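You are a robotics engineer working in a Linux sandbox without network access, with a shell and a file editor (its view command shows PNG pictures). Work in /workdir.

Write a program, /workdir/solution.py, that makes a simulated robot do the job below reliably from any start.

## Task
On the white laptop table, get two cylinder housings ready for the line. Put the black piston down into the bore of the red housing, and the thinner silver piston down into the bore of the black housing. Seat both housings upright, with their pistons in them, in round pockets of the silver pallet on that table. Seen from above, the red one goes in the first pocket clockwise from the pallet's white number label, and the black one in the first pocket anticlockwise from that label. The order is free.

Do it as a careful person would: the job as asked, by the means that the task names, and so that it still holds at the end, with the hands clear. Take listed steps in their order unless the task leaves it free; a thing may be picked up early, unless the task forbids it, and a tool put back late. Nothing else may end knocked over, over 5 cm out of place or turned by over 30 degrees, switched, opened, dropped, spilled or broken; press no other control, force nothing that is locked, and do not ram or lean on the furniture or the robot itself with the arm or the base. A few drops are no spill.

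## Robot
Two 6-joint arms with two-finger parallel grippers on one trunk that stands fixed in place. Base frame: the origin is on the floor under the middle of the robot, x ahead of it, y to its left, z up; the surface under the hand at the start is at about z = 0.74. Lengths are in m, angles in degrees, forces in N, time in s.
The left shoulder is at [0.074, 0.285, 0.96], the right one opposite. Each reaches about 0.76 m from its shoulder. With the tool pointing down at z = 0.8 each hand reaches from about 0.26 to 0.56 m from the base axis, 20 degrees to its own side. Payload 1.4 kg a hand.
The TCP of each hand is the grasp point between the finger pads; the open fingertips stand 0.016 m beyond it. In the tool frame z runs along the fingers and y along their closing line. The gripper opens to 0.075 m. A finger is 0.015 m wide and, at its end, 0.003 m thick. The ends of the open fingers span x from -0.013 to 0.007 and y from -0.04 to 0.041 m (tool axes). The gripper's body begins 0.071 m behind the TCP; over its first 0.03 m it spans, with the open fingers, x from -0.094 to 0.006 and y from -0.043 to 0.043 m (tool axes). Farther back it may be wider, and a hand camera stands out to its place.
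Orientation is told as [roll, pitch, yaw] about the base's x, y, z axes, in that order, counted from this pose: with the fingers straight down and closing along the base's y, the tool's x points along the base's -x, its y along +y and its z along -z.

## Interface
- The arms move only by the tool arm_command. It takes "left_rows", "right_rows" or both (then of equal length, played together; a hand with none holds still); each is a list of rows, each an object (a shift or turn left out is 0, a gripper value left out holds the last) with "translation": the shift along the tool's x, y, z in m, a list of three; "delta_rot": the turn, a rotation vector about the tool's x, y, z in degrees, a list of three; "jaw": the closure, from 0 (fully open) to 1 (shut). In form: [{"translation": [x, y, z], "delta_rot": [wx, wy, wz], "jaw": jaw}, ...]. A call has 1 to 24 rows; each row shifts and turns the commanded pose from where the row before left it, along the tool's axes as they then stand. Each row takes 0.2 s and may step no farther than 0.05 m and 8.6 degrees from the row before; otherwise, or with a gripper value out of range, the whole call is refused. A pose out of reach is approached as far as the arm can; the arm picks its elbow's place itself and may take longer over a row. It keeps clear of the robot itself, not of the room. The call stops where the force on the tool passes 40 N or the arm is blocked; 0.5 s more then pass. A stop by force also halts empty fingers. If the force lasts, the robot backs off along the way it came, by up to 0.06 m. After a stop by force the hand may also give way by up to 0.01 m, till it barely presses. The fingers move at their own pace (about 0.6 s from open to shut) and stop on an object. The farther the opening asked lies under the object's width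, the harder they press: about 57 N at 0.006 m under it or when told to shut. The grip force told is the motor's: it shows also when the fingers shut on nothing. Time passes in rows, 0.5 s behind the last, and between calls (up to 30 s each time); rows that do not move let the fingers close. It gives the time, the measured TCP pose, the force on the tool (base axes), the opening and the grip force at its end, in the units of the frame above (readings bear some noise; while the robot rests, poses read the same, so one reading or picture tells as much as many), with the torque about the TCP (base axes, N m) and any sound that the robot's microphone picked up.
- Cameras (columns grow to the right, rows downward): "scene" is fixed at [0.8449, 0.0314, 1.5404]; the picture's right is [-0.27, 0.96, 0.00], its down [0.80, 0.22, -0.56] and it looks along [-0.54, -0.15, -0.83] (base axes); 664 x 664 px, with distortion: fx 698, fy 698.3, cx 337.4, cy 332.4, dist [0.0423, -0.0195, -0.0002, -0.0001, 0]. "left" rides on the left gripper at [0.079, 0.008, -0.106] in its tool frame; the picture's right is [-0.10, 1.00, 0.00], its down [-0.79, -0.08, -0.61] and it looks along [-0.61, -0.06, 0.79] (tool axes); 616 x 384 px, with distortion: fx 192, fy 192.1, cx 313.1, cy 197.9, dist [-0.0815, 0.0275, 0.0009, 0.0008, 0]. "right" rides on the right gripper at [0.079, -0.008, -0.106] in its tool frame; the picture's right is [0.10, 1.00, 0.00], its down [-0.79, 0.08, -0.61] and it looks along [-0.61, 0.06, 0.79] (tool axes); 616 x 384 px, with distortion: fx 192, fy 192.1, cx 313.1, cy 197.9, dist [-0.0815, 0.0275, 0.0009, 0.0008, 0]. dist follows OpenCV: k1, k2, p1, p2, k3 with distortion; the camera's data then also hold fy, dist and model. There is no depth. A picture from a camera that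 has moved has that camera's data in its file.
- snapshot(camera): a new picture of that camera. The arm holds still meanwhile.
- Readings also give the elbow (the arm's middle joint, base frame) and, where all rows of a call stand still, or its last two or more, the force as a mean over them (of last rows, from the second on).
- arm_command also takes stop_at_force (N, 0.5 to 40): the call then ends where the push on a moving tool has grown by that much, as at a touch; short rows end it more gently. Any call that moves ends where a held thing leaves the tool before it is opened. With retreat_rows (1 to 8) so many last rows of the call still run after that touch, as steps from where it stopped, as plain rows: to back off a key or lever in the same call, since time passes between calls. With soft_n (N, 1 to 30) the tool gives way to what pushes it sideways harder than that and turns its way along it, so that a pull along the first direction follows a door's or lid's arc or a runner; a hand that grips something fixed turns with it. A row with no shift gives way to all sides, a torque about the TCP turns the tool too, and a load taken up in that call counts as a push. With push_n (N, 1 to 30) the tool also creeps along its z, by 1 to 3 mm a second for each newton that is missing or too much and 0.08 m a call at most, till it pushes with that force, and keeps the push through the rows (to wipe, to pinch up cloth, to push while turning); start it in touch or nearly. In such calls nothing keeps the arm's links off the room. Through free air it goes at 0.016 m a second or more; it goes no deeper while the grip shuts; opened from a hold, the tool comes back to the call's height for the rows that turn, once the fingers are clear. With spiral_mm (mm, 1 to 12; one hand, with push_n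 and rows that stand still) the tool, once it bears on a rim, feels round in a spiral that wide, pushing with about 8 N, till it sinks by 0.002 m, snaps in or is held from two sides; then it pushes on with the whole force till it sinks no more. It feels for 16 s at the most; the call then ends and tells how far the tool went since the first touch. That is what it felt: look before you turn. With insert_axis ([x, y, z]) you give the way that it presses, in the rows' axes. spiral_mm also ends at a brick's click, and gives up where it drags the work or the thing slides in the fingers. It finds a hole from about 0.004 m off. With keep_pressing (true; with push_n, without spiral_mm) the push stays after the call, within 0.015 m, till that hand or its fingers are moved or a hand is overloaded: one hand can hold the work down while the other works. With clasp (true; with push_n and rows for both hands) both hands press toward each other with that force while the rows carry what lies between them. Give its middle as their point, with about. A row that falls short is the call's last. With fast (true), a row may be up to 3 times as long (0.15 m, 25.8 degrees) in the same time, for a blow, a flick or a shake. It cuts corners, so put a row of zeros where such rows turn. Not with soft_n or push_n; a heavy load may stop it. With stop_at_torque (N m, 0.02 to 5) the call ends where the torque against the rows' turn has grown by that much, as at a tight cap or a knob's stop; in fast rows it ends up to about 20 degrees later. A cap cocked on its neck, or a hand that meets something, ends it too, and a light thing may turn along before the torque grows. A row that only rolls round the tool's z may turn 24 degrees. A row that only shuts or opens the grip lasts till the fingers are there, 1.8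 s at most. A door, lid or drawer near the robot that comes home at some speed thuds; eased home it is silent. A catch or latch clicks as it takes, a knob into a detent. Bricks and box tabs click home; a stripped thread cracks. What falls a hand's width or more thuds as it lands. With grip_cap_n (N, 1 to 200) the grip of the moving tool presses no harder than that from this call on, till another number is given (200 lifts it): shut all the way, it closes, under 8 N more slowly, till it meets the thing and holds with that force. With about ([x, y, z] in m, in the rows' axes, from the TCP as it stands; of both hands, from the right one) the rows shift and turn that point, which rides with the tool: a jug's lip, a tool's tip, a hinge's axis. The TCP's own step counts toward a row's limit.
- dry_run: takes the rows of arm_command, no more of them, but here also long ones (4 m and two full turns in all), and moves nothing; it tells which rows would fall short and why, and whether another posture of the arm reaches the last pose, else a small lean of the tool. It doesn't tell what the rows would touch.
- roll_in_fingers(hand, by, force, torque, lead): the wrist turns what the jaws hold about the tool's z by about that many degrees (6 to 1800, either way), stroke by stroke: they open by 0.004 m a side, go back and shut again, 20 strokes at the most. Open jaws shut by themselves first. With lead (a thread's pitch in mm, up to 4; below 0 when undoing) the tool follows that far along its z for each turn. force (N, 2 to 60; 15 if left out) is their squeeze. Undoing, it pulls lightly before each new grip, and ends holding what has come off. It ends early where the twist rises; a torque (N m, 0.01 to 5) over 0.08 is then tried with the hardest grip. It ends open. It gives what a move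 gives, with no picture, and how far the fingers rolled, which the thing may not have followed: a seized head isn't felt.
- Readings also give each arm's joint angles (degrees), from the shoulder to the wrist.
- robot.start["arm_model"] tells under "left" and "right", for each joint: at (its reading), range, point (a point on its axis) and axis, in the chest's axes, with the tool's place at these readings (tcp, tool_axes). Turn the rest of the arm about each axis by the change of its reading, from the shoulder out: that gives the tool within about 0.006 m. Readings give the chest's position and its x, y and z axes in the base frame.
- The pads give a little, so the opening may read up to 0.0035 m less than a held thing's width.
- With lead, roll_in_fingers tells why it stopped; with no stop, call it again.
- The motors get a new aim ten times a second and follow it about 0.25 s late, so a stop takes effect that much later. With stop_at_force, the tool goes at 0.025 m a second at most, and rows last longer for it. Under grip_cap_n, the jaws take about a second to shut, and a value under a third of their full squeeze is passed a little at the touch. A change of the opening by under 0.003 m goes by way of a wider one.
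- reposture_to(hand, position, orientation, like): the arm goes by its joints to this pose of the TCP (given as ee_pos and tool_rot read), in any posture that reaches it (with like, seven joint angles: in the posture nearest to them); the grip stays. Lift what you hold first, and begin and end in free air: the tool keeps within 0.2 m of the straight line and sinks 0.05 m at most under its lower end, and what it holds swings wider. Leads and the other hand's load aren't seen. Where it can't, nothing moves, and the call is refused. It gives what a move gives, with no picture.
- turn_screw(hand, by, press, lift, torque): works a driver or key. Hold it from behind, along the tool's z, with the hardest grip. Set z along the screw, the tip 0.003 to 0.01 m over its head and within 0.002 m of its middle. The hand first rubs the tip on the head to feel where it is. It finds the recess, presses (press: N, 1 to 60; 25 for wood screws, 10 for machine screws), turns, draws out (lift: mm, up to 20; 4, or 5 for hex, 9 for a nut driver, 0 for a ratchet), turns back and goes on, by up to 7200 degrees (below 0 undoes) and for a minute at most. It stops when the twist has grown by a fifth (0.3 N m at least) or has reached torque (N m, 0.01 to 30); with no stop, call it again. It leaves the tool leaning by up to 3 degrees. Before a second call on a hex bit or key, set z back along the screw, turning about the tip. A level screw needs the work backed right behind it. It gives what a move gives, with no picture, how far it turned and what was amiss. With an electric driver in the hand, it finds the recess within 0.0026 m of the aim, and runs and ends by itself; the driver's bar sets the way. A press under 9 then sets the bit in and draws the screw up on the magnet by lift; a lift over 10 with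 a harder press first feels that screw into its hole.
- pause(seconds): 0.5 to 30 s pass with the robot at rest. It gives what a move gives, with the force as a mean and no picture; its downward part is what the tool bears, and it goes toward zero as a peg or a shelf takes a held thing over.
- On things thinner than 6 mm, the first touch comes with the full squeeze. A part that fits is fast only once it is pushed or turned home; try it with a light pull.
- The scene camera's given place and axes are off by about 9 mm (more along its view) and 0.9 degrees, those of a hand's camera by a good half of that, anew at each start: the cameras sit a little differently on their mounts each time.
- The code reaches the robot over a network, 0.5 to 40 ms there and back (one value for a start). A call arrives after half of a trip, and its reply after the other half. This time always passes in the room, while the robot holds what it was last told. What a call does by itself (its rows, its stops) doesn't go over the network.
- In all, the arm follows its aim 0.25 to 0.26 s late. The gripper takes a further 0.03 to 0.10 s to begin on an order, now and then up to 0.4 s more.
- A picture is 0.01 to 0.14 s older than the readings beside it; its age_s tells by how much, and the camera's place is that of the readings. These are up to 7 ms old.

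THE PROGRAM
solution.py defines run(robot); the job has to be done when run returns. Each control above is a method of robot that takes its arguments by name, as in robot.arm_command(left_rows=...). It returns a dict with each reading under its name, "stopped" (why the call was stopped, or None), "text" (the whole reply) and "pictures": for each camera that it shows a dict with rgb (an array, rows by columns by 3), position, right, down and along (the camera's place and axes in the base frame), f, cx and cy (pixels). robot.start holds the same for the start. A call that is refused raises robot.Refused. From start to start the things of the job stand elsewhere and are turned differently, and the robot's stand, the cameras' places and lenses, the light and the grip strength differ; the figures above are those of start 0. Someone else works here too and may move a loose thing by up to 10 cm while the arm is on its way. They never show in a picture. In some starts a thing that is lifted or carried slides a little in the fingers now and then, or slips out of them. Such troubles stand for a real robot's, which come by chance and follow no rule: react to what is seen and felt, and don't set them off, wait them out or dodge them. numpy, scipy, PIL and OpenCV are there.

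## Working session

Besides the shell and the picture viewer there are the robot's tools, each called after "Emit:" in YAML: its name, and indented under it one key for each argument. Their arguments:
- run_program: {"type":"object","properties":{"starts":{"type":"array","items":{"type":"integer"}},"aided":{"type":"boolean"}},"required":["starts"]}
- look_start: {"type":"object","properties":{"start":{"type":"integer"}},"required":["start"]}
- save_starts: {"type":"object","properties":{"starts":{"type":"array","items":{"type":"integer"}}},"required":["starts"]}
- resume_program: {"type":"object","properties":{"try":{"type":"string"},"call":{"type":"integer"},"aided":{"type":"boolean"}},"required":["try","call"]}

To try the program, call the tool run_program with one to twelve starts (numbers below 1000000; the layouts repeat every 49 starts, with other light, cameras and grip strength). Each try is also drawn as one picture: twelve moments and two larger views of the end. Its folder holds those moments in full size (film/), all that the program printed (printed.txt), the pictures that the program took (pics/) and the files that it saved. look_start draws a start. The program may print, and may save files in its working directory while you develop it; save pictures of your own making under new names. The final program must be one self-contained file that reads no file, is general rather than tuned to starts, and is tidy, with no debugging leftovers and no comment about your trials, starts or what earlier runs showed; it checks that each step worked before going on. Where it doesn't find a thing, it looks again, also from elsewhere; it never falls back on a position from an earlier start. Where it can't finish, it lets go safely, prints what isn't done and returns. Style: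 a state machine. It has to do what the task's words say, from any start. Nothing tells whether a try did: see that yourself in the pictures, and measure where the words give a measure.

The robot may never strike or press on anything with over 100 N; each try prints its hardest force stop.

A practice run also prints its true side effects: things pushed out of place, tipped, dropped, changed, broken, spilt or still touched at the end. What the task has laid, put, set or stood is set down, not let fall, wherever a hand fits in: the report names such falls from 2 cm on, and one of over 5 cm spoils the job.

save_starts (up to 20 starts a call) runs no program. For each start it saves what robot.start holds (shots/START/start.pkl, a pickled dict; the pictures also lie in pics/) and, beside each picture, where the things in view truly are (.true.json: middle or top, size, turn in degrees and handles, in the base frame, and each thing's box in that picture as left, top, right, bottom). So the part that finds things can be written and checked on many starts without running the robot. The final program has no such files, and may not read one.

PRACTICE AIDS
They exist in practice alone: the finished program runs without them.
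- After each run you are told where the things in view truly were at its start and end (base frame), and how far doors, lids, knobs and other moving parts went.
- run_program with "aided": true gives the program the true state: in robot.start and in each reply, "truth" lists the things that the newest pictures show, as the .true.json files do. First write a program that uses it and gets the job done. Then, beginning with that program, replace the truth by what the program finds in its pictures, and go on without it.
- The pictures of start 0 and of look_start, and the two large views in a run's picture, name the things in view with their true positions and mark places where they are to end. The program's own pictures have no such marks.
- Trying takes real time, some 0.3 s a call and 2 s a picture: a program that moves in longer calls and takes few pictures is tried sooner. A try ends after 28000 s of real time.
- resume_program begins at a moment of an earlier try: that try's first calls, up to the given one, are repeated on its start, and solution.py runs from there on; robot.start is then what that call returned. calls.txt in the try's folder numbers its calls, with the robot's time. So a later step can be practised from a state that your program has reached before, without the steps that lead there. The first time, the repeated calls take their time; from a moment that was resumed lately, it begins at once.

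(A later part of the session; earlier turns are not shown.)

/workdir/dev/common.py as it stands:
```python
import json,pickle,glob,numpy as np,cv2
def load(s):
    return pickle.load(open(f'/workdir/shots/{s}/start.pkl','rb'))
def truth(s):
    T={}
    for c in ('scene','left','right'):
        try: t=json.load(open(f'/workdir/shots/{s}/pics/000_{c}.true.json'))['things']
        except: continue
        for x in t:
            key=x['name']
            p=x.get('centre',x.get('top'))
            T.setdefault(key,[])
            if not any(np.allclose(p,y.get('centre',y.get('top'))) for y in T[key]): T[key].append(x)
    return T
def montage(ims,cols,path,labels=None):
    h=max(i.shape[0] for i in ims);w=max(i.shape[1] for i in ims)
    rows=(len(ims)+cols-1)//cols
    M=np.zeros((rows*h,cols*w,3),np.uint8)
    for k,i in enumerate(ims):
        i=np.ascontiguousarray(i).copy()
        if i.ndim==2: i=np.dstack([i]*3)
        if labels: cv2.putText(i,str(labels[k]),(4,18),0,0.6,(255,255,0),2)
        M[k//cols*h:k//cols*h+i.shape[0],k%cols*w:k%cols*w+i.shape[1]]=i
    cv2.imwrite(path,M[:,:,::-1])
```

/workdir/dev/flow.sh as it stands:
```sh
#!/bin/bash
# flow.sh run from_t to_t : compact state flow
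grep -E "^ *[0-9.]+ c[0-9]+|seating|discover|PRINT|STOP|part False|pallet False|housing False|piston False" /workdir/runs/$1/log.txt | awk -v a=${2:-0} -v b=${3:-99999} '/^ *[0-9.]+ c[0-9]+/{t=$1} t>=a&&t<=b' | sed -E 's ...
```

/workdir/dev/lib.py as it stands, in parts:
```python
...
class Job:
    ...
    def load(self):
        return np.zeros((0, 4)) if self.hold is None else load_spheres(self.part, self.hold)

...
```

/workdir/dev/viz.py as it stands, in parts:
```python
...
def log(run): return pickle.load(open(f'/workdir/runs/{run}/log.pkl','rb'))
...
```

Emit:
run_program:
  starts: [219,220,221,222,223,224,225,226,227,228,229,230]
  aided: true

```text
start 219: the program ran to its end; ended at 392 s after 218 calls; force stops 0; side effects: none; picture: runs/037_start219/film.png
truly, at the start (base frame, m): large piston middle [0.697, -0.144, 0.752], turned -151.0 degrees; housing red top [0.552, -0.227, 0.743], turned -44.0 degrees; small piston middle [0.472, -0.335, 0.752], turned -95.0 degrees; housing black top [0.491, -0.135, 0.743], turned 122.0 degrees; large-bore housing middle [0.552, -0.227, 0.752], turned -54.0 degrees; fourth pocket of pallet 04 top [0.384, -0.048, 0.777], turned -39.0 degrees; small-bore housing middle [0.491, -0.135, 0.752], turned -144.0 degrees; second pocket of pallet 04 top [0.454, 0.038, 0.777], turned -39.0 degrees; carrier pallet middle [0.393, 0.017, 0.76], turned -39.0 degrees; network plug tab middle [0.344, -0.25, 0.765], turned to -0.0 degrees (shut 0.0, open 18.0); network plug middle [0.344, -0.25, 0.754], turned -137.0 degrees; laptop middle [0.228, -0.413, 0.752], turned -137.0 degrees; laptop lid middle [0.358, -0.553, 0.869], turned to 125.1 degrees (shut 0.0, open 135.0); network lead middle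 [0.514, -0.081, 0.745]; large-bore housing middle [0.516, -0.375, 0.752], turned 135.0 degrees
truly, at the end (base frame, m): large piston middle [0.384, -0.048, 0.792], turned -129.0 degrees; housing red top [0.384, -0.049, 0.78], turned -20.0 degrees; small piston middle [0.453, 0.038, 0.792], turned -114.0 degrees; housing black top [0.453, 0.038, 0.78], turned 142.0 degrees; large-bore housing middle [0.384, -0.049, 0.789], turned -30.0 degrees; fourth pocket of pallet 04 top [0.385, -0.048, 0.777], turned -39.0 degrees; small-bore housing middle [0.453, 0.038, 0.789], turned -124.0 degrees; second pocket of pallet 04 top [0.454, 0.038, 0.777], turned -39.0 degrees; laptop lid middle [0.359, -0.554, 0.868], turned to 125.6 degrees (shut 0.0, open 135.0); laptop middle [0.228, -0.413, 0.752], turned -137.0 degrees; network plug tab middle [0.344, -0.25, 0.765], turned to -0.0 degrees (shut 0.0, open 18.0); network plug middle [0.344, -0.25, 0.754], turned -137.0 degrees
truly, parts that move: network plug tab turns from 0 (shut) to 18 (open) degrees: -0 at the start, -0 to -0 on the way, -0 at the end; laptop lid turns from 0 (shut) to 135 (open) degrees: 125.1 at the start, 81 to 126 on the way, 125.6 at the end; air pressure knob turns from 0 (shut) to 240 (open) degrees: 180 at the start, 180 to 180 on the way, 180 at the end
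Done: both housings are in their pockets, each with its piston.

start 220: the program ran to its end; ended at 181 s after 138 calls; force stops 0; side effects: none; picture: runs/037_start220/film.png
truly, at the start (base frame, m): large piston middle [0.741, -0.13, 0.752], turned -40.0 degrees; housing red top [0.561, -0.257, 0.743], turned -174.0 degrees; small piston middle [0.535, -0.322, 0.752], turned -43.0 degrees; housing black top [0.605, -0.325, 0.743], turned -173.0 degrees; large-bore housing middle [0.561, -0.257, 0.752], turned 176.0 degrees; fourth pocket of pallet 04 top [0.399, -0.168, 0.777], turned -43.0 degrees; small-bore housing middle [0.605, -0.325, 0.752], turned -79.0 degrees; second pocket of pallet 04 top [0.475, -0.087, 0.777], turned -43.0 degrees; carrier pallet middle [0.412, -0.104, 0.76], turned -43.0 degrees; network plug tab middle [0.379, -0.285, 0.765], turned to -0.0 degrees (shut 0.0, open 18.0); network plug middle [0.379, -0.285, 0.754], turned -137.0 degrees; laptop middle [0.263, -0.448, 0.752], turned -137.0 degrees; network lead middle [0.549, -0.116, 0.745]; laptop lid middle [0.394, -0.588, 0.869], turned to 125.1 degrees (shut 0.0, open 135.0); large-bore housing middle [0.552, -0.41, 0.752], turned 135.0 degrees
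truly, at the end (base frame, m): large piston middle [0.399, -0.169, 0.792], turned -109.0 degrees; housing red top [0.399, -0.169, 0.78], turned -157.0 degrees; small piston middle [0.475, -0.086, 0.792], turned 5.0 degrees; housing black top [0.475, -0.086, 0.78], turned -141.0 degrees; large-bore housing middle [0.399, -0.169, 0.789], turned -167.0 degrees; fourth pocket of pallet 04 top [0.399, -0.168, 0.777], turned -43.0 degrees; small-bore housing middle [0.475, -0.086, 0.789], turned -47.0 degrees; second pocket of pallet 04 top [0.475, -0.087, 0.777], turned -43.0 degrees; laptop lid middle [0.394, -0.588, 0.869], turned to 125.1 degrees (shut 0.0, open 135.0); laptop middle [0.263, -0.448, 0.752], turned -137.0 degrees; network plug tab middle [0.379, -0.285, 0.765], turned to -0.0 degrees (shut 0.0, open 18.0); network plug middle [0.379, -0.285, 0.754], turned -137.0 degrees
truly, parts that move: network plug tab turns from 0 (shut) to 18 (open) degrees: -0 at the start, -0 to -0 on the way, -0 at the end; laptop lid turns from 0 (shut) to 135 (open) degrees: 125.1 at the start, 125.1 to 125.1 on the way, 125.1 at the end; air pressure knob turns from 0 (shut) to 240 (open) degrees: 180 at the start, 180 to 180 on the way, 180 at the end
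Done: both housings are in their pockets, each with its piston.

start 221: the program ran to its end; ended at 185 s after 134 calls; force stops 0; side effects: none; picture: runs/037_start221/film.png
truly, at the start (base frame, m): large piston middle [0.664, -0.152, 0.752], turned -84.0 degrees; housing red top [0.479, -0.208, 0.743], turned 139.0 degrees; small piston middle [0.404, -0.255, 0.752], turned 148.0 degrees; housing black top [0.339, -0.114, 0.743], turned -135.0 degrees; large-bore housing middle [0.479, -0.208, 0.752], turned 129.0 degrees; fourth pocket of pallet 04 top [0.378, -0.01, 0.777], turned -27.0 degrees; small-bore housing middle [0.339, -0.114, 0.752], turned -41.0 degrees; second pocket of pallet 04 top [0.429, 0.089, 0.777], turned -27.0 degrees; network plug tab middle [0.308, -0.215, 0.765], turned to -0.0 degrees (shut 0.0, open 18.0); network plug middle [0.309, -0.214, 0.754], turned -137.0 degrees; carrier pallet middle [0.373, 0.055, 0.76], turned -27.0 degrees; large-bore housing middle [0.481, -0.339, 0.752], turned 135.0 degrees; laptop middle [0.192, -0.378, 0.752], turned -137.0 degrees; laptop lid middle [0.323, -0.518, 0.869], turned to 125.1 degrees (shut 0.0, open 135.0); network lead middle [0.479, -0.046, 0.745]; paper sheet middle [0.721, -0.3, 0.74]
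truly, at the end (base frame, m): large piston middle [0.378, -0.01, 0.792], turned -49.0 degrees; housing red top [0.378, -0.011, 0.78], turned 169.0 degrees; small piston middle [0.429, 0.09, 0.792], turned -153.0 degrees; housing black top [0.429, 0.09, 0.78], turned -130.0 degrees; large-bore housing middle [0.378, -0.011, 0.789], turned 159.0 degrees; fourth pocket of pallet 04 top [0.378, -0.01, 0.777], turned -27.0 degrees; small-bore housing middle [0.429, 0.09, 0.789], turned -36.0 degrees; second pocket of pallet 04 top [0.429, 0.089, 0.777], turned -27.0 degrees; laptop lid middle [0.323, -0.518, 0.869], turned to 125.1 degrees (shut 0.0, open 135.0); laptop middle [0.192, -0.378, 0.752], turned -137.0 degrees; network plug middle [0.309, -0.214, 0.754], turned -137.0 degrees; large-bore housing middle [0.481, -0.339, 0.752], turned 135.0 degrees
truly, parts that move: network plug tab turns from 0 (shut) to 18 (open) degrees: -0 at the start, -0 to -0 on the way, -0 at the end; laptop lid turns from 0 (shut) to 135 (open) degrees: 125.1 at the start, 125.1 to 125.1 on the way, 125.1 at the end; air pressure knob turns from 0 (shut) to 240 (open) degrees: 180 at the start, 180 to 180 on the way, 180 at the end
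Done: both housings are in their pockets, each with its piston.

start 222: the program ran to its end; ended at 206 s after 141 calls; force stops 0; side effects: none; picture: runs/037_start222/film.png
truly, at the start (base frame, m): large piston middle [0.552, -0.148, 0.752], turned -54.0 degrees; housing red top [0.501, -0.161, 0.743], turned 58.0 degrees; small piston middle [0.542, -0.261, 0.752], turned 71.0 degrees; housing black top [0.464, -0.105, 0.743], turned -106.0 degrees; large-bore housing middle [0.501, -0.161, 0.752], turned 48.0 degrees; fourth pocket of pallet 04 top [0.366, 0.121, 0.777], turned 130.0 degrees; small-bore housing middle [0.464, -0.105, 0.752], turned -12.0 degrees; second pocket of pallet 04 top [0.281, 0.05, 0.777], turned 130.0 degrees; network plug tab middle [0.308, -0.215, 0.765], turned to -0.0 degrees (shut 0.0, open 18.0); network plug middle [0.309, -0.214, 0.754], turned -137.0 degrees; carrier pallet middle [0.345, 0.059, 0.76], turned 130.0 degrees; laptop middle [0.192, -0.378, 0.752], turned -137.0 degrees; network lead middle [0.479, -0.046, 0.745]; large-bore housing middle [0.481, -0.339, 0.752], turned 135.0 degrees; laptop lid middle [0.323, -0.518, 0.869], turned to 125.1 degrees (shut 0.0, open 135.0)
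truly, at the end (base frame, m): large piston middle [0.366, 0.121, 0.792], turned -19.0 degrees; housing red top [0.366, 0.121, 0.78], turned 94.0 degrees; small piston middle [0.28, 0.05, 0.792], turned 150.0 degrees; housing black top [0.28, 0.051, 0.78], turned -73.0 degrees; large-bore housing middle [0.366, 0.121, 0.789], turned 84.0 degrees; fourth pocket of pallet 04 top [0.366, 0.121, 0.777], turned 130.0 degrees; small-bore housing middle [0.28, 0.051, 0.789], turned 21.0 degrees; second pocket of pallet 04 top [0.281, 0.05, 0.777], turned 130.0 degrees; laptop lid middle [0.323, -0.518, 0.869], turned to 125.1 degrees (shut 0.0, open 135.0); laptop middle [0.192, -0.378, 0.752], turned -137.0 degrees; network plug tab middle [0.308, -0.215, 0.765], turned to -0.0 degrees (shut 0.0, open 18.0); network plug middle [0.309, -0.214, 0.754], turned -137.0 degrees; large-bore housing middle [0.481, -0.339, 0.752], turned 135.0 degrees
truly, parts that move: network plug tab turns from 0 (shut) to 18 (open) degrees: -0 at the start, -0 to -0 on the way, -0 at the end; laptop lid turns from 0 (shut) to 135 (open) degrees: 125.1 at the start, 125.1 to 125.1 on the way, 125.1 at the end; air pressure knob turns from 0 (shut) to 240 (open) degrees: 180 at the start, 180 to 180 on the way, 180 at the end
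Done: both housings are in their pockets, each with its piston.

start 223: the program ran to its end; ended at 199 s after 148 calls; force stops 0; side effects: none; picture: runs/037_start223/film.png
truly, at the start (base frame, m): large piston middle [0.515, -0.281, 0.752], turned -127.0 degrees; housing red top [0.641, -0.309, 0.743], turned -128.0 degrees; small piston middle [0.535, -0.358, 0.752], turned -173.0 degrees; housing black top [0.434, -0.255, 0.743], turned -35.0 degrees; large-bore housing middle [0.641, -0.309, 0.752], turned -138.0 degrees; fourth pocket of pallet 04 top [0.352, -0.128, 0.777], turned -67.0 degrees; small-bore housing middle [0.434, -0.255, 0.752], turned 59.0 degrees; second pocket of pallet 04 top [0.454, -0.084, 0.777], turned -67.0 degrees; carrier pallet middle [0.39, -0.074, 0.76], turned -67.0 degrees; network plug tab middle [0.344, -0.321, 0.765], turned to -0.0 degrees (shut 0.0, open 18.0); network plug middle [0.344, -0.32, 0.754], turned -137.0 degrees; laptop middle [0.228, -0.484, 0.752], turned -137.0 degrees; laptop lid middle [0.358, -0.624, 0.869], turned to 125.1 degrees (shut 0.0, open 135.0); network lead middle [0.514, -0.152, 0.745]; large-bore housing middle [0.516, -0.445, 0.752], turned 135.0 degrees; charging lead middle [0.369, -0.724, 0.745]
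truly, at the end (base frame, m): large piston middle [0.35, -0.128, 0.792], turned -97.0 degrees; housing red top [0.351, -0.128, 0.78], turned -84.0 degrees; small piston middle [0.453, -0.084, 0.792], turned -146.0 degrees; housing black top [0.453, -0.084, 0.78], turned 43.0 degrees; large-bore housing middle [0.351, -0.128, 0.789], turned -94.0 degrees; fourth pocket of pallet 04 top [0.352, -0.128, 0.777], turned -67.0 degrees; small-bore housing middle [0.453, -0.084, 0.789], turned 137.0 degrees; second pocket of pallet 04 top [0.454, -0.084, 0.777], turned -67.0 degrees; laptop lid middle [0.358, -0.624, 0.869], turned to 125.2 degrees (shut 0.0, open 135.0); network plug tab middle [0.344, -0.321, 0.765], turned to -0.0 degrees (shut 0.0, open 18.0); laptop middle [0.228, -0.484, 0.752], turned -137.0 degrees; network plug middle [0.344, -0.32, 0.754], turned -137.0 degrees; large-bore housing middle [0.516, -0.445, 0.752], turned 135.0 degrees
truly, parts that move: network plug tab turns from 0 (shut) to 18 (open) degrees: -0 at the start, -0 to -0 on the way, -0 at the end; laptop lid turns from 0 (shut) to 135 (open) degrees: 125.1 at the start, 125.1 to 125.2 on the way, 125.2 at the end; air pressure knob turns from 0 (shut) to 240 (open) degrees: 180 at the start, 180 to 180 on the way, 180 at the end
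lift: stopped in row 3 (right hand): the held thing left the tool; the commanded pose is now the measured one
the black housing has slipped out
Done: both housings are in their pockets, each with its piston.

start 224: the program ran to its end; ended at 186 s after 135 calls; force stops 0; side effects: none; picture: runs/037_start224/film.png
truly, at the start (base frame, m): large piston middle [0.635, -0.201, 0.752], turned 33.0 degrees; housing red top [0.556, -0.25, 0.743], turned -147.0 degrees; small piston middle [0.525, -0.293, 0.752], turned -1.0 degrees; housing black top [0.524, -0.148, 0.743], turned 153.0 degrees; large-bore housing middle [0.556, -0.25, 0.752], turned -157.0 degrees; fourth pocket of pallet 04 top [0.353, 0.017, 0.777], turned -125.0 degrees; small-bore housing middle [0.524, -0.148, 0.752], turned -113.0 degrees; second pocket of pallet 04 top [0.443, -0.048, 0.777], turned -125.0 degrees; carrier pallet middle [0.418, 0.012, 0.76], turned -125.0 degrees; network plug tab middle [0.344, -0.25, 0.765], turned to -0.0 degrees (shut 0.0, open 18.0); network plug middle [0.344, -0.25, 0.754], turned -137.0 degrees; laptop lid middle [0.358, -0.553, 0.869], turned to 125.1 degrees (shut 0.0, open 135.0); laptop middle [0.228, -0.413, 0.752], turned -137.0 degrees; network lead middle [0.514, -0.081, 0.745]; large-bore housing middle [0.516, -0.375, 0.752], turned 135.0 degrees
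truly, at the end (base frame, m): large piston middle [0.353, 0.017, 0.792], turned 65.0 degrees; housing red top [0.354, 0.017, 0.78], turned -104.0 degrees; small piston middle [0.445, -0.046, 0.792], turned 28.0 degrees; housing black top [0.445, -0.046, 0.78], turned 166.0 degrees; large-bore housing middle [0.354, 0.017, 0.789], turned -114.0 degrees; fourth pocket of pallet 04 top [0.354, 0.018, 0.777], turned -125.0 degrees; small-bore housing middle [0.445, -0.046, 0.789], turned -100.0 degrees; second pocket of pallet 04 top [0.445, -0.046, 0.777], turned -125.0 degrees; laptop lid middle [0.358, -0.553, 0.869], turned to 125.1 degrees (shut 0.0, open 135.0); laptop middle [0.228, -0.413, 0.752], turned -137.0 degrees; network plug tab middle [0.344, -0.25, 0.765], turned to -0.0 degrees (shut 0.0, open 18.0); network plug middle [0.344, -0.25, 0.754], turned -137.0 degrees
truly, parts that move: network plug tab turns from 0 (shut) to 18 (open) degrees: -0 at the start, -0 to -0 on the way, -0 at the end; laptop lid turns from 0 (shut) to 135 (open) degrees: 125.1 at the start, 125.1 to 125.1 on the way, 125.1 at the end; air pressure knob turns from 0 (shut) to 240 (open) degrees: 180 at the start, 180 to 180 on the way, 180 at the end
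Done: both housings are in their pockets, each with its piston.

start 225: the program ran to its end; ended at 193 s after 142 calls; force stops 0; side effects: none; picture: runs/037_start225/film.png
truly, at the start (base frame, m): large piston middle [0.683, -0.202, 0.752], turned -72.0 degrees; housing red top [0.675, -0.276, 0.743], turned 120.0 degrees; small piston middle [0.547, -0.356, 0.752], turned -123.0 degrees; housing black top [0.61, -0.344, 0.743], turned 53.0 degrees; large-bore housing middle [0.675, -0.276, 0.752], turned 110.0 degrees; fourth pocket of pallet 04 top [0.449, -0.05, 0.777], turned -34.0 degrees; small-bore housing middle [0.61, -0.344, 0.752], turned 147.0 degrees; second pocket of pallet 04 top [0.512, 0.042, 0.777], turned -34.0 degrees; network plug tab middle [0.379, -0.285, 0.765], turned to -0.0 degrees (shut 0.0, open 18.0); network plug middle [0.379, -0.285, 0.754], turned -137.0 degrees; carrier pallet middle [0.453, 0.016, 0.76], turned -34.0 degrees; laptop middle [0.263, -0.448, 0.752], turned -137.0 degrees; laptop lid middle [0.394, -0.588, 0.869], turned to 125.1 degrees (shut 0.0, open 135.0); network lead middle [0.549, -0.116, 0.745]; large-bore housing middle [0.552, -0.41, 0.752], turned 135.0 degrees
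truly, at the end (base frame, m): large piston middle [0.448, -0.051, 0.792], turned -46.0 degrees; housing red top [0.449, -0.05, 0.78], turned 148.0 degrees; small piston middle [0.512, 0.043, 0.792], turned -76.0 degrees; housing black top [0.512, 0.043, 0.78], turned 89.0 degrees; large-bore housing middle [0.449, -0.05, 0.789], turned 138.0 degrees; fourth pocket of pallet 04 top [0.449, -0.05, 0.777], turned -34.0 degrees; small-bore housing middle [0.512, 0.043, 0.789], turned -177.0 degrees; second pocket of pallet 04 top [0.512, 0.042, 0.777], turned -34.0 degrees; laptop lid middle [0.394, -0.588, 0.869], turned to 125.1 degrees (shut 0.0, open 135.0); laptop middle [0.263, -0.448, 0.752], turned -137.0 degrees; network plug tab middle [0.379, -0.285, 0.765], turned to -0.0 degrees (shut 0.0, open 18.0); network plug middle [0.379, -0.285, 0.754], turned -137.0 degrees
truly, parts that move: network plug tab turns from 0 (shut) to 18 (open) degrees: -0 at the start, -0 to -0 on the way, -0 at the end; laptop lid turns from 0 (shut) to 135 (open) degrees: 125.1 at the start, 125.1 to 125.1 on the way, 125.1 at the end; air pressure knob turns from 0 (shut) to 240 (open) degrees: 180 at the start, 180 to 180 on the way, 180 at the end
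Done: both housings are in their pockets, each with its piston.

start 226: the program ran to its end; ended at 233 s after 172 calls; force stops 0; side effects: none; picture: runs/037_start226/film.png
truly, at the start (base frame, m): large piston middle [0.659, -0.168, 0.752], turned -75.0 degrees; housing red top [0.62, -0.207, 0.743], turned 36.0 degrees; small piston middle [0.592, -0.265, 0.752], turned 42.0 degrees; housing black top [0.525, -0.175, 0.743], turned -82.0 degrees; large-bore housing middle [0.62, -0.207, 0.752], turned 26.0 degrees; fourth pocket of pallet 04 top [0.481, 0.034, 0.777], turned 8.0 degrees; small-bore housing middle [0.525, -0.175, 0.752], turned 12.0 degrees; second pocket of pallet 04 top [0.466, 0.144, 0.777], turned 8.0 degrees; network plug tab middle [0.379, -0.215, 0.765], turned to -0.0 degrees (shut 0.0, open 18.0); network plug middle [0.379, -0.214, 0.754], turned -137.0 degrees; carrier pallet middle [0.44, 0.085, 0.76], turned 8.0 degrees; laptop middle [0.263, -0.378, 0.752], turned -137.0 degrees; laptop lid middle [0.394, -0.518, 0.869], turned to 125.1 degrees (shut 0.0, open 135.0); large-bore housing middle [0.552, -0.339, 0.752], turned 135.0 degrees; network lead middle [0.549, -0.046, 0.745]
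truly, at the end (base frame, m): large piston middle [0.482, 0.035, 0.792], turned -84.0 degrees; housing red top [0.482, 0.035, 0.78], turned 67.0 degrees; small piston middle [0.468, 0.145, 0.792], turned 108.0 degrees; housing black top [0.468, 0.145, 0.78], turned -22.0 degrees; large-bore housing middle [0.482, 0.035, 0.789], turned 57.0 degrees; fourth pocket of pallet 04 top [0.483, 0.036, 0.777], turned 7.0 degrees; small-bore housing middle [0.468, 0.145, 0.789], turned 72.0 degrees; second pocket of pallet 04 top [0.468, 0.146, 0.777], turned 7.0 degrees; laptop lid middle [0.394, -0.518, 0.869], turned to 125.1 degrees (shut 0.0, open 135.0); laptop middle [0.263, -0.378, 0.752], turned -137.0 degrees
truly, parts that move: network plug tab turns from 0 (shut) to 18 (open) degrees: -0 at the start, -0 to -0 on the way, -0 at the end; laptop lid turns from 0 (shut) to 135 (open) degrees: 125.1 at the start, 125.1 to 125.1 on the way, 125.1 at the end; air pressure knob turns from 0 (shut) to 240 (open) degrees: 180 at the start, 180 to 180 on the way, 180 at the end
Done: both housings are in their pockets, each with its piston.

start 227: the program ran to its end; ended at 321 s after 223 calls; force stops 0; side effects: none; picture: runs/037_start227/film.png
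truly, at the start (base frame, m): large piston middle [0.772, -0.161, 0.752], turned -14.0 degrees; housing red top [0.632, -0.321, 0.743], turned -161.0 degrees; small piston middle [0.506, -0.322, 0.752], turned 141.0 degrees; housing black top [0.497, -0.149, 0.755], turned -28.0 degrees; large-bore housing middle [0.632, -0.321, 0.752], turned -171.0 degrees; fourth pocket of pallet 04 top [0.463, -0.03, 0.777], turned -43.0 degrees; small-bore housing middle [0.493, -0.148, 0.764], turned 68.0 degrees; second pocket of pallet 04 top [0.539, 0.051, 0.777], turned -43.0 degrees; carrier pallet middle [0.477, 0.034, 0.76], turned -43.0 degrees; network plug tab middle [0.379, -0.285, 0.765], turned to -0.0 degrees (shut 0.0, open 18.0); network plug middle [0.379, -0.285, 0.754], turned -137.0 degrees; network lead middle [0.551, -0.12, 0.746]; laptop middle [0.263, -0.448, 0.752], turned -137.0 degrees; laptop lid middle [0.394, -0.588, 0.869], turned to 125.2 degrees (shut 0.0, open 135.0); large-bore housing middle [0.552, -0.41, 0.752], turned 135.0 degrees
truly, at the end (base frame, m): large piston middle [0.469, -0.029, 0.792], turned -8.0 degrees; housing red top [0.468, -0.028, 0.78], turned -125.0 degrees; small piston middle [0.544, 0.055, 0.792], turned -122.0 degrees; housing black top [0.544, 0.055, 0.78], turned -23.0 degrees; large-bore housing middle [0.468, -0.028, 0.789], turned -135.0 degrees; fourth pocket of pallet 04 top [0.469, -0.028, 0.777], turned -42.0 degrees; small-bore housing middle [0.544, 0.055, 0.789], turned 71.0 degrees; second pocket of pallet 04 top [0.543, 0.055, 0.777], turned -42.0 degrees; laptop lid middle [0.394, -0.589, 0.868], turned to 125.3 degrees (shut 0.0, open 135.0); laptop middle [0.263, -0.448, 0.752], turned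 -137.0 degrees; network plug tab middle [0.379, -0.285, 0.765], turned to -0.0 degrees (shut 0.0, open 18.0); network plug middle [0.379, -0.285, 0.754], turned -137.0 degrees
truly, parts that move: network plug tab turns from 0 (shut) to 18 (open) degrees: -0 at the start, -0 to -0 on the way, -0 at the end; laptop lid turns from 0 (shut) to 135 (open) degrees: 125.2 at the start, 125.2 to 125.3 on the way, 125.3 at the end; air pressure knob turns from 0 (shut) to 240 (open) degrees: 180 at the start, 180 to 180 on the way, 180 at the end
Done: both housings are in their pockets, each with its piston.

start 228: the program ran to its end; ended at 188 s after 135 calls; force stops 0; side effects: none; picture: runs/037_start228/film.png
truly, at the start (base frame, m): large piston middle [0.59, -0.287, 0.752], turned 138.0 degrees; housing red top [0.637, -0.334, 0.743], turned 41.0 degrees; small piston middle [0.56, -0.315, 0.752], turned 117.0 degrees; housing black top [0.517, -0.204, 0.743], turned -115.0 degrees; large-bore housing middle [0.637, -0.334, 0.752], turned 31.0 degrees; fourth pocket of pallet 04 top [0.305, -0.136, 0.777], turned -50.0 degrees; small-bore housing middle [0.517, -0.204, 0.752], turned -21.0 degrees; second pocket of pallet 04 top [0.39, -0.064, 0.777], turned -50.0 degrees; laptop lid middle [0.429, -0.553, 0.869], turned to 125.1 degrees (shut 0.0, open 135.0); carrier pallet middle [0.326, -0.074, 0.76], turned -50.0 degrees; laptop middle [0.298, -0.413, 0.752], turned -137.0 degrees; network plug tab middle [0.414, -0.25, 0.765], turned to -0.0 degrees (shut 0.0, open 18.0); network plug middle [0.415, -0.25, 0.754], turned -137.0 degrees; large-bore housing middle [0.587, -0.375, 0.752], turned 135.0 degrees; charging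 lead middle [0.44, -0.654, 0.745]; network lead middle [0.585, -0.081, 0.745]
truly, at the end (base frame, m): large piston middle [0.305, -0.138, 0.792], turned -175.0 degrees; housing red top [0.305, -0.137, 0.78], turned 111.0 degrees; small piston middle [0.389, -0.065, 0.792], turned 135.0 degrees; housing black top [0.389, -0.065, 0.78], turned -91.0 degrees; large-bore housing middle [0.305, -0.137, 0.789], turned 101.0 degrees; fourth pocket of pallet 04 top [0.306, -0.136, 0.777], turned -49.0 degrees; small-bore housing middle [0.389, -0.065, 0.789], turned 3.0 degrees; second pocket of pallet 04 top [0.39, -0.064, 0.777], turned -49.0 degrees; laptop lid middle [0.429, -0.553, 0.869], turned to 125.1 degrees (shut 0.0, open 135.0); laptop middle [0.298, -0.413, 0.752], turned -137.0 degrees; network plug tab middle [0.414, -0.25, 0.765], turned to -0.0 degrees (shut 0.0, open 18.0); network plug middle [0.415, -0.25, 0.754], turned -137.0 degrees
truly, parts that move: laptop lid turns from 0 (shut) to 135 (open) degrees: 125.1 at the start, 125.1 to 125.1 on the way, 125.1 at the end; network plug tab turns from 0 (shut) to 18 (open) degrees: -0 at the start, -0 to -0 on the way, -0 at the end
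Done: both housings are in their pockets, each with its piston.

start 229: the program ran to its end; ended at 476 s after 228 calls; force stops 0; side effects: none; picture: runs/037_start229/film.png
truly, at the start (base frame, m): large piston middle [0.653, -0.081, 0.752], turned -10.0 degrees; housing red top [0.548, -0.145, 0.743], turned 95.0 degrees; small piston middle [0.542, -0.251, 0.752], turned 101.0 degrees; housing black top [0.421, -0.148, 0.743], turned -50.0 degrees; large-bore housing middle [0.548, -0.145, 0.752], turned 85.0 degrees; fourth pocket of pallet 04 top [0.301, 0.03, 0.776], turned -45.0 degrees; small-bore housing middle [0.421, -0.148, 0.752], turned 44.0 degrees; second pocket of pallet 04 top [0.379, 0.109, 0.776], turned -45.0 degrees; network plug tab middle [0.308, -0.215, 0.765], turned to -0.0 degrees (shut 0.0, open 18.0); network plug middle [0.309, -0.214, 0.754], turned -137.0 degrees; carrier pallet middle [0.317, 0.093, 0.757], turned -45.0 degrees; laptop middle [0.192, -0.378, 0.752], turned -137.0 degrees; large-bore housing middle [0.481, -0.339, 0.752], turned 135.0 degrees; laptop lid middle [0.323, -0.518, 0.869], turned to 125.1 degrees (shut 0.0, open 135.0); network lead middle [0.479, -0.046, 0.745]
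truly, at the end (base frame, m): large piston middle [0.298, 0.031, 0.791], turned 35.0 degrees; housing red top [0.299, 0.031, 0.779], turned 127.0 degrees; small piston middle [0.542, -0.251, 0.752], turned 101.0 degrees; housing black top [0.379, 0.11, 0.779], turned -20.0 degrees; large-bore housing middle [0.299, 0.031, 0.788], turned 117.0 degrees; fourth pocket of pallet 04 top [0.3, 0.031, 0.776], turned -45.0 degrees; small-bore housing middle [0.379, 0.11, 0.788], turned 74.0 degrees; second pocket of pallet 04 top [0.379, 0.109, 0.776], turned -45.0 degrees; laptop lid middle [0.321, -0.515, 0.871], turned to 123.3 degrees (shut 0.0, open 135.0); laptop middle [0.192, -0.378, 0.752], turned -137.0 degrees; network plug tab middle [0.308, -0.215, 0.765], turned to -0.0 degrees (shut 0.0, open 18.0); network plug middle [0.309, -0.214, 0.754], turned -137.0 degrees; large-bore housing middle [0.481, -0.339, 0.752], turned 135.0 degrees
truly, parts that move: network plug tab turns from 0 (shut) to 18 (open) degrees: -0 at the start, -0 to -0 on the way, -0 at the end; laptop lid turns from 0 (shut) to 135 (open) degrees: 125.1 at the start, 76.7 to 125.2 on the way, 123.3 at the end; air pressure knob turns from 0 (shut) to 240 (open) degrees: 180 at the start, 180 to 180 on the way, 180 at the end
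Not done: the silver piston is not in its place.

start 230: the program ran to its end; ended at 206 s after 145 calls; force stops 0; side effects: none; picture: runs/037_start230/film.png
truly, at the start (base frame, m): large piston middle [0.529, -0.356, 0.752], turned -107.0 degrees; housing red top [0.602, -0.32, 0.743], turned -18.0 degrees; small piston middle [0.506, -0.296, 0.752], turned -155.0 degrees; housing black top [0.415, -0.243, 0.743], turned 51.0 degrees; large-bore housing middle [0.602, -0.32, 0.752], turned -28.0 degrees; fourth pocket of pallet 04 top [0.41, 0.073, 0.777], turned 126.0 degrees; small-bore housing middle [0.415, -0.243, 0.753], turned 145.0 degrees; second pocket of pallet 04 top [0.32, 0.008, 0.777], turned 126.0 degrees; network plug tab middle [0.344, -0.321, 0.765], turned to -0.0 degrees (shut 0.0, open 18.0); network plug middle [0.344, -0.32, 0.754], turned -137.0 degrees; laptop middle [0.228, -0.484, 0.752], turned -137.0 degrees; carrier pallet middle [0.385, 0.013, 0.76], turned 126.0 degrees; laptop lid middle [0.358, -0.624, 0.869], turned to 125.1 degrees (shut 0.0, open 135.0); large-bore housing middle [0.516, -0.445, 0.752], turned 135.0 degrees; network lead middle [0.514, -0.152, 0.746]
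truly, at the end (base frame, m): large piston middle [0.41, 0.072, 0.792], turned -35.0 degrees; housing red top [0.409, 0.073, 0.78], turned 19.0 degrees; small piston middle [0.32, 0.008, 0.792], turned -93.0 degrees; housing black top [0.319, 0.008, 0.78], turned 72.0 degrees; large-bore housing middle [0.409, 0.073, 0.789], turned 9.0 degrees; fourth pocket of pallet 04 top [0.41, 0.073, 0.777], turned 126.0 degrees; small-bore housing middle [0.319, 0.008, 0.789], turned 166.0 degrees; second pocket of pallet 04 top [0.32, 0.008, 0.777], turned 126.0 degrees; laptop lid middle [0.358, -0.624, 0.869], turned to 125.2 degrees (shut 0.0, open 135.0); network plug tab middle [0.344, -0.321, 0.765], turned to -0.0 degrees (shut 0.0, open 18.0); laptop middle [0.228, -0.484, 0.752], turned -137.0 degrees; network plug middle [0.344, -0.32, 0.754], turned -137.0 degrees; large-bore housing middle [0.516, -0.445, 0.752], turned 135.0 degrees
truly, parts that move: network plug tab turns from 0 (shut) to 18 (open) degrees: -0 at the start, -0 to -0 on the way, -0 at the end; laptop lid turns from 0 (shut) to 135 (open) degrees: 125.1 at the start, 125.1 to 125.2 on the way, 125.2 at the end; air pressure knob turns from 0 (shut) to 240 (open) degrees: 180 at the start, 180 to 180 on the way, 180 at the end
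Done: both housings are in their pockets, each with its piston.
```

```bash
cd /workdir/dev; for r in 229 219; do ./flow.sh 037_start$r | cut -c1-3000; echo; echo; done; grep -n "silver piston" ../runs/037_start229/log.txt | grep -E "search silver|fit silver|discover" | cut -c1-140 | head -70
```

```text
0 survey None r|disc True [535.5 -136.7 740. ] 0|disc True [409. -138.7 740. ] 0|disc True [468.2 -332.5 740. ] 0|disc True [531.8 -242. 740. ] 0|disc no|7 choose None r|7 calibrate bh r|35 choose bh r|35 approach bh r|46 grip bh r|49 lift bh r|51 carry bh r|55 align bh r|62 land bh r|63 slide bh r|69 release bh r|72 inspect bh r|seating 0.64 TRUE [0. 1. 12.] t3|73 choose bh r|73 approach rh r|85 grip rh r|88 lift rh r|90 carry rh r|94 align rh r|98 land rh r|100 slide rh r|104 release rh r|107 inspect rh r|seating 0.62 TRUE [0. 1. 12.] t3|108 choose rh r|108 search sp r|disc no|118 search sp r|disc no|122 search sp r|disc no|127 search sp r|disc no|136 search sp r|disc no|144 search sp r|disc no|149 search sp r|disc no|157 search sp r|disc no|162 search sp r|disc no|167 search sp r|disc no|174 search sp r|disc no|185 search sp r|185 tip_lid sp r|185 choose sp r|185 sight_lid sp r|191 swing_lid sp r|214 sight_lid sp r|221 choose sp r|221 search sp r|disc no|224 search sp r|disc no|229 search sp r|disc no|233 search sp r|disc no|243 search sp r|disc no|250 search sp r|disc no|254 search sp r|disc no|264 search sp r|disc no|269 search sp r|disc no|274 search sp r|disc no|281 search sp r|disc no|292 search sp r|disc no|299 search sp r|disc no|303 search sp r|disc no|307 search sp r|disc no|318 search sp r|disc no|327 search sp r|disc no|331 search sp r|disc no|342 search sp r|disc no|347 search sp r|disc no|352 search sp r|disc no|359 search sp r|disc no|370 search sp r|disc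 no|376 search sp r|disc no|380 give_up sp r|380 choose sp r|380 approach bp r|part False |396 search bp r|disc True [662.1 -63.7 740. ] 0|396 choose bp r|396 approach bp r|407 grip bp r|409 lift bp r|412 carry bp r|417 align bp r|421 land bp r|422 slide bp r|427 release bp r|430 inspect bp r|seating 0.65 TRUE [-1. 0. 12.] t3|432 choose bp r|432 inspect bh r|seating 0.61 TRUE [0. 1. 12.] t3|435 choose bh r|435 sight_lid None r|442 swing_lid None r|467 sight_lid None r|473 choose None r|473 finish None r|PRINT Not done: the sp is not in its place.|


0 survey None r|disc True [550.9 -216.8 740. ] 0|disc True [490.9 -125.5 740. ] 0|disc True [514.4 -364.2 740. ] 0|disc True [695.2 -135.2 740. ] 0|disc True [470.9 -324.7 740. ] 0|8 choose None r|8 calibrate bh r|31 choose bh r|31 approach bh r|41 grip bh r|44 lift bh r|46 carry bh r|49 align bh r|59 land bh r|60 slide bh r|64 release bh r|67 inspect bh r|seating 0.74 TRUE [0. 1. 12.] t0|68 choose bh r|68 approach rh r|80 grip rh r|82 lift rh r|85 carry rh r|88 align rh r|91 carry rh r|92 align rh r|96 land rh r|98 slide rh r|102 release rh r|105 inspect rh r|seating 0.57 TRUE [1. 1. 12.] t0|106 choose rh r|106 approach sp r|part False |115 search sp r|disc no|115 search sp r|disc no|120 search sp r|disc no|127 search sp r|disc no|136 search sp r|disc no|143 search sp r|disc no|149 search sp r|disc no|155 search sp r|disc no|160 search sp r|disc no|165 search sp r|disc no|173 search sp r|disc no|173 search sp r|173 tip_lid sp r|173 choose sp r|173 sight_lid sp r|183 swing_lid sp r|205 sight_lid sp r|212 choose sp r|212 approach sp r|part False |225 search sp r|disc no|225 search sp r|disc no|231 search sp r|disc no|239 search sp r|disc no|250 search sp r|disc True [468.6 -404.1 740. ] 0|257 choose sp r|257 approach sp r|270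 grip sp r|274 lift sp r|276 carry sp r|285 align sp r|292 land sp r|294 slide sp r|298 release sp r|301 inspect sp r|seating 0.71 TRUE [-1. 0. 12.] t0|303 choose sp r|303 approach bp r|314 grip bp r|317 lift bp r|320 carry bp r|325 align bp r|336 land bp r|338 slide bp r|342 release bp r|346 inspect bp r|seating 0.93 TRUE [-1. -1. 12.] t0|348 choose bp r|348 inspect sp r|seating 0.61 TRUE [-1. 0. 12.] t0|351 choose sp r|351 sight_lid None r|358 swing_lid None r|380 sight_lid None r|388 choose None r|388 finish None r|PRINT Done: both hs are in their pockets, each with its p.|


12:      search silver piston floor 0.740 merit 0.86 sup 0.60 [ 532.2 -241.8  743. ] 1
13:    discover silver piston False False False
127: 108.7 c76 search silver piston r w56.3 q[56. 31. 97. 33.  2.  2.] cpu21
129:      search silver piston floor 0.740 merit 0.86 sup 0.60 [ 532.7 -241.4  743.4] 1
130:    discover silver piston False False False
131: 118.1 c79 search silver piston r w56.3 q[-30. -25.  95.  70.   0.   0.] cpu25
133:      search silver piston floor 0.740 merit 0.86 sup 0.59 [ 531.8 -242.1  742.6] 2
134:    discover silver piston False False False
135: 122.8 c81 search silver piston r w56.3 q[-30. -25.  95.  70.  -0.  -0.] cpu28
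137:      search silver piston floor 0.740 merit 0.86 sup 0.60 [ 532.5 -241.6  743.2] 1
138:    discover silver piston False False False
139: 127.6 c83 search silver piston r w56.3 q[-30. -25.  95.  70.  -0.   0.] cpu32
141:      search silver piston floor 0.740 merit 0.56 sup 0.31 [ 448.8 -328.3  745.8] 97
142:    discover silver piston False False False
143: 136.6 c85 search silver piston r w56.3 q[16. 25. 99. 46.  2.  2.] cpu34
145:      search silver piston floor 0.740 merit 0.52 sup 0.26 [ 609.6 -353.6  740.1] 2
146:    discover silver piston False False False
147: 144.8 c88 search silver piston r w56.3 q[ 1. 25. 95. 61. 27. 91.] cpu36
149:    discover silver piston False False False
150: 149.8 c90 search silver piston r w56.3 q[-25.  -5. 132.  30.  11.  21.] cpu37
152:    discover silver piston False False False
153: 157.6 c93 search silver piston r w56.3 q[21. 49. 65. 42.  2.  1.] cpu39
155:      search silver piston floor 0.781 merit 0.50 sup 0.37 [298.6   7.  779.3] 4
156:    discover silver piston False False False
157: 162.7 c95 search silver piston r w56.3 q[ 51.  21. 108.  42.   2.   1.] cpu41
159:      search silver piston floor 0.740 merit 0.59 sup 0.38 [630.7  -4.2 740.4] 2
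160:    discover silver piston False False False
161: 167.1 c97 search silver piston r w56.3 q[44. 48. 64. 48.  2.  2.] cpu43
163:      search silver piston floor 0.740 merit 0.51 sup 0.39 [ 785.9 -467.4  747.6] 87
164:    discover silver piston False False False
165: 174.7 c99 search silver piston r w56.3 q[ 1. 54. 63. 23.  2.  1.] cpu45
167:    discover silver piston False False False
168: 185.8 c102 search silver piston r w56.3 q[ 72. -19. 126.  80.   1.  40.] cpu45
185: 221.2 c117 search silver piston r w75.0 q[ 32. -34. 138.  67.  51.  81.] cpu46
187:      search silver piston floor 0.740 merit 0.56 sup 0.26 [ 495.8 -334.1  749.5] 101
188:    discover silver piston False False False
189: 224.8 c119 search silver piston r w75.0 q[-30. -25.  95.  70.   0.   0.] cpu50
191:      search silver piston floor 0.740 merit 0.54 sup 0.24 [ 495.7 -334.2  749.5] 101
192:    discover silver piston False False False
193: 229.2 c121 search silver piston r w75.0 q[-30. -25.  95.  70.   0.  -0.] cpu53
195:      search silver piston floor 0.740 merit 0.56 sup 0.27 [ 495.7 -333.8  748.9] 98
196:    discover silver piston False False False
197: 233.6 c123 search silver piston r w75.0 q[-30. -25.  95.  70.   0.  -0.] cpu57
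199:      search silver piston floor 0.740 merit 0.64 sup 0.35 [ 467.  -299.   747.5] 108
200:    discover silver piston False False False
201: 243.9 c126 search silver piston r w75.0 q[16. 28. 98. 46.  2.  3.] cpu58
203:    discover silver piston False False False
204: 250.9 c128 search silver piston r w75.0 q[-12.  40.  78.  62.   2. -12.] cpu60
206:    discover silver piston False False False
207: 254.7 c130 search silver piston r w75.0 q[-30.  35.  87.  59.   2.   2.] cpu61
209:      search silver piston floor 0.740 merit 0.52 sup 0.40 [ 560.5 -264.   749.9] 102
210:    discover silver piston False False False
211: 264.6 c133 search silver piston r w75.0 q[21. 50. 62. 43.  2.  2.] cpu62
213:    discover silver piston False False False
214: 269.8 c135 search silver piston r w75.0 q[ 50.  22. 107.  43.   2.   2.] cpu64
216:      search silver piston floor 0.740 merit 0.57 sup 0.34 [633.5  -4.9 738.4] 3
217:    discover silver piston False False False
218: 274.4 c137 search silver piston r w75.0 q[44. 49. 62. 49.  2.  2.] cpu67
220:      search silver piston floor 0.740 merit 0.51 sup 0.33 [ 643.3 -383.9  735.6] 2
221:    discover silver piston False False False
222: 281.8 c139 search silver piston r w75.0 q[ 0. 56. 61. 24.  2.  2.] cpu68
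224:    discover silver piston False False False
225: 292.9 c142 search silver piston r w75.0 q[ 70. -19. 125.  79.   1.  41.] cpu69
227:      search silver piston floor 0.740 merit 0.54 sup 0.24 [ 496.7 -333.3  748.8] 94
228:    discover silver piston False False False
229: 299.3 c145 search silver piston r w75.0 q[-30. -25.  95.  70.   0.   0.] cpu72
231:      search silver piston floor 0.740 merit 0.54 sup 0.26 [ 473.7 -311.   748. ] 102
232:    discover silver piston False False False
233: 303.6 c147 search silver piston r w75.0 q[-30. -25.  95.  70.  -0.   0.] cpu75
235:      search silver piston floor 0.740 merit 0.52 sup 0.27 [ 496.1 -333.7  749.4] 97
```

```bash
cd /workdir/dev; head -14 ../runs/037_start229/log.txt | cut -c1-150; cat viz.py | head -60; ls ../runs/037_start229/pics | head -5; python - <<'EOF'
import pickle,cv2,numpy as np
L=pickle.load(open('../runs/037_start229/log.pkl','rb'))
e=[e for e in L if e['k']=='look'][0]
im=e['rgb'][300:664,60:560]
cv2.imwrite('/tmp/a.png',cv2.resize(im[...,::-1],None,fx=2.2,fy=2.2,interpolation=cv2.INTER_CUBIC))
EOF
```

```text
   0.0 c0 survey None r w75.1 q[ 11.   8. 106.  65.   0.  12.] cpu0
    look 0 scene
    search_pallet 0.78 [305.6 104.4 779.9] -45
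      search red housing floor 0.740 merit 1.00 sup 0.76 [ 532.  -138.8  735.8] 1
    discover red housing True [ 535.5 -136.7  740. ] 0
      search black housing floor 0.740 merit 0.97 sup 0.70 [ 408.3 -139.1  740.1] 1
    discover black housing True [ 409.  -138.7  740. ] 0
      search silver housing floor 0.740 merit 1.00 sup 0.57 [ 464.5 -335.4  735.8] 1
    discover silver housing True [ 468.2 -332.5  740. ] 0
      search black piston floor 0.740 merit 0.56 sup 0.47 [ 531.8 -242.   740.1] 0
    discover black piston True [ 531.8 -242.   740. ] 0
      search silver piston floor 0.740 merit 0.86 sup 0.60 [ 532.2 -241.8  743. ] 1
    discover silver piston False False False
   7.3 c5 choose None r w75.1 q[-30. -26.  95.  70.  -0.  -0.] cpu10
from lib import *
from common import montage,load,truth
import pickle
np.set_printoptions(precision=2,suppress=True,linewidth=200)
def show(view,items,size=300,pad=8,gain=None,box=None):
    U=[];W=[]
    for shape,pose in items:
        e=shape.outline(carry(inverse(pose),view.eye));P,uv,n=in_picture(view,e,pose)
        off,st=nearest_steps(view.light@shape.channel,uv,n,e[:,9],1.5)
        U.append(uv);W.append(np.where(view.shows(uv),st**2/(st**2+shape.faint**2)/(1+(off/.375)**2),-1))
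    uv=np.vstack(U);w=np.concatenate(W)
    c=(uv.min(0)+uv.max(0))/2;h=(uv.max(0)-uv.min(0)).max()/2+pad
    if box: c,h=np.array(box[:2]),box[2]
    z=size/(2*h);lo=c-h
    im=cv2.warpAffine(view.rgb,np.float32([[z,0,-lo[0]*z],[0,z,-lo[1]*z]]),(size,size),flags=cv2.INTER_CUBIC).clip(0,255)
    im=(255*(im/255)**.6 if gain is None else np.clip(150+(im/(np.median(im.reshape(-1,3),0)+1)-1)*150*gain,0,255)).astype(np.uint8)
    for a,k in zip(uv,w): cv2.circle(im,tuple(((a-lo)*z*8).clip(-1e5,1e5).astype(int)),8,(0,255,0) if k>.3 else (255,0,0) if k>=0 else (0,0,255),-1,cv2.LINE_AA,3)
    return im

def view_of(e):
    v=View.__new__(View);vars(v).update(e['view']);v.rgb=e['rgb'].astype(np.float32);v.light=(v.rgb/255)**GAMMA;v.smoothed=functools.cache(lambda c:cv2.GaussianBlur(v.rgb@np.float32(c),(0,0),.8));return v
def log(run): return pickle.load(open(f'/workdir/runs/{run}/log.pkl','rb'))
NAMED={str(p):p for p in PARTS}
def looks(run): return [e for e in log(run) if e['k']=='look']
def tr(e,name,k=0):
    t=[t for t in e['truth'] if t['name']==name]
    return t[k] if len(t)>k else None
def restore(e):
    A=Arm.__new__(Arm);A.side=e['kind']
    if 'read' in e: A.read=e['read'];A.width=e['width'];A.mount=e['mount'];A.offsets=e['offsets'].copy();A.doubt=e['doubt'].copy();A.shoulder=e['shoulder']
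    W=World();W.cell=e['cell'];W.pallet=e['pallet'];W.laptop=Laptop(e.get('laptop',125*DEG));W.parts={NAMED[k]:v for k,v in e['parts'].items()};W.placed={NAMED[k] for k in e['placed']}
    return A,W,view_of(e)
def true_part(e,part):
    ts=e['truth'] or []
    name={'black housing':'small-bore housing','black piston':'large piston','silver piston':'small piston'}.get(str(part),'large-bore housing')
    c=[t for t in ts if t['name']==name]
    if name=='large-bore housing':
        r=tr(e,'housing red')
        if r is None: return None if part==RED_HOUSING or len(c)!=1 else c[0]
        near=[t for t in c if length(np.subtract(t['centre'],r['top']))<.02]
        c=near if part==RED_HOUSING else [t for t in c if t not in near]
    return c[0] if c else None
000_left.json
000_left.png
000_right.json
000_right.png
000_scene.json
```

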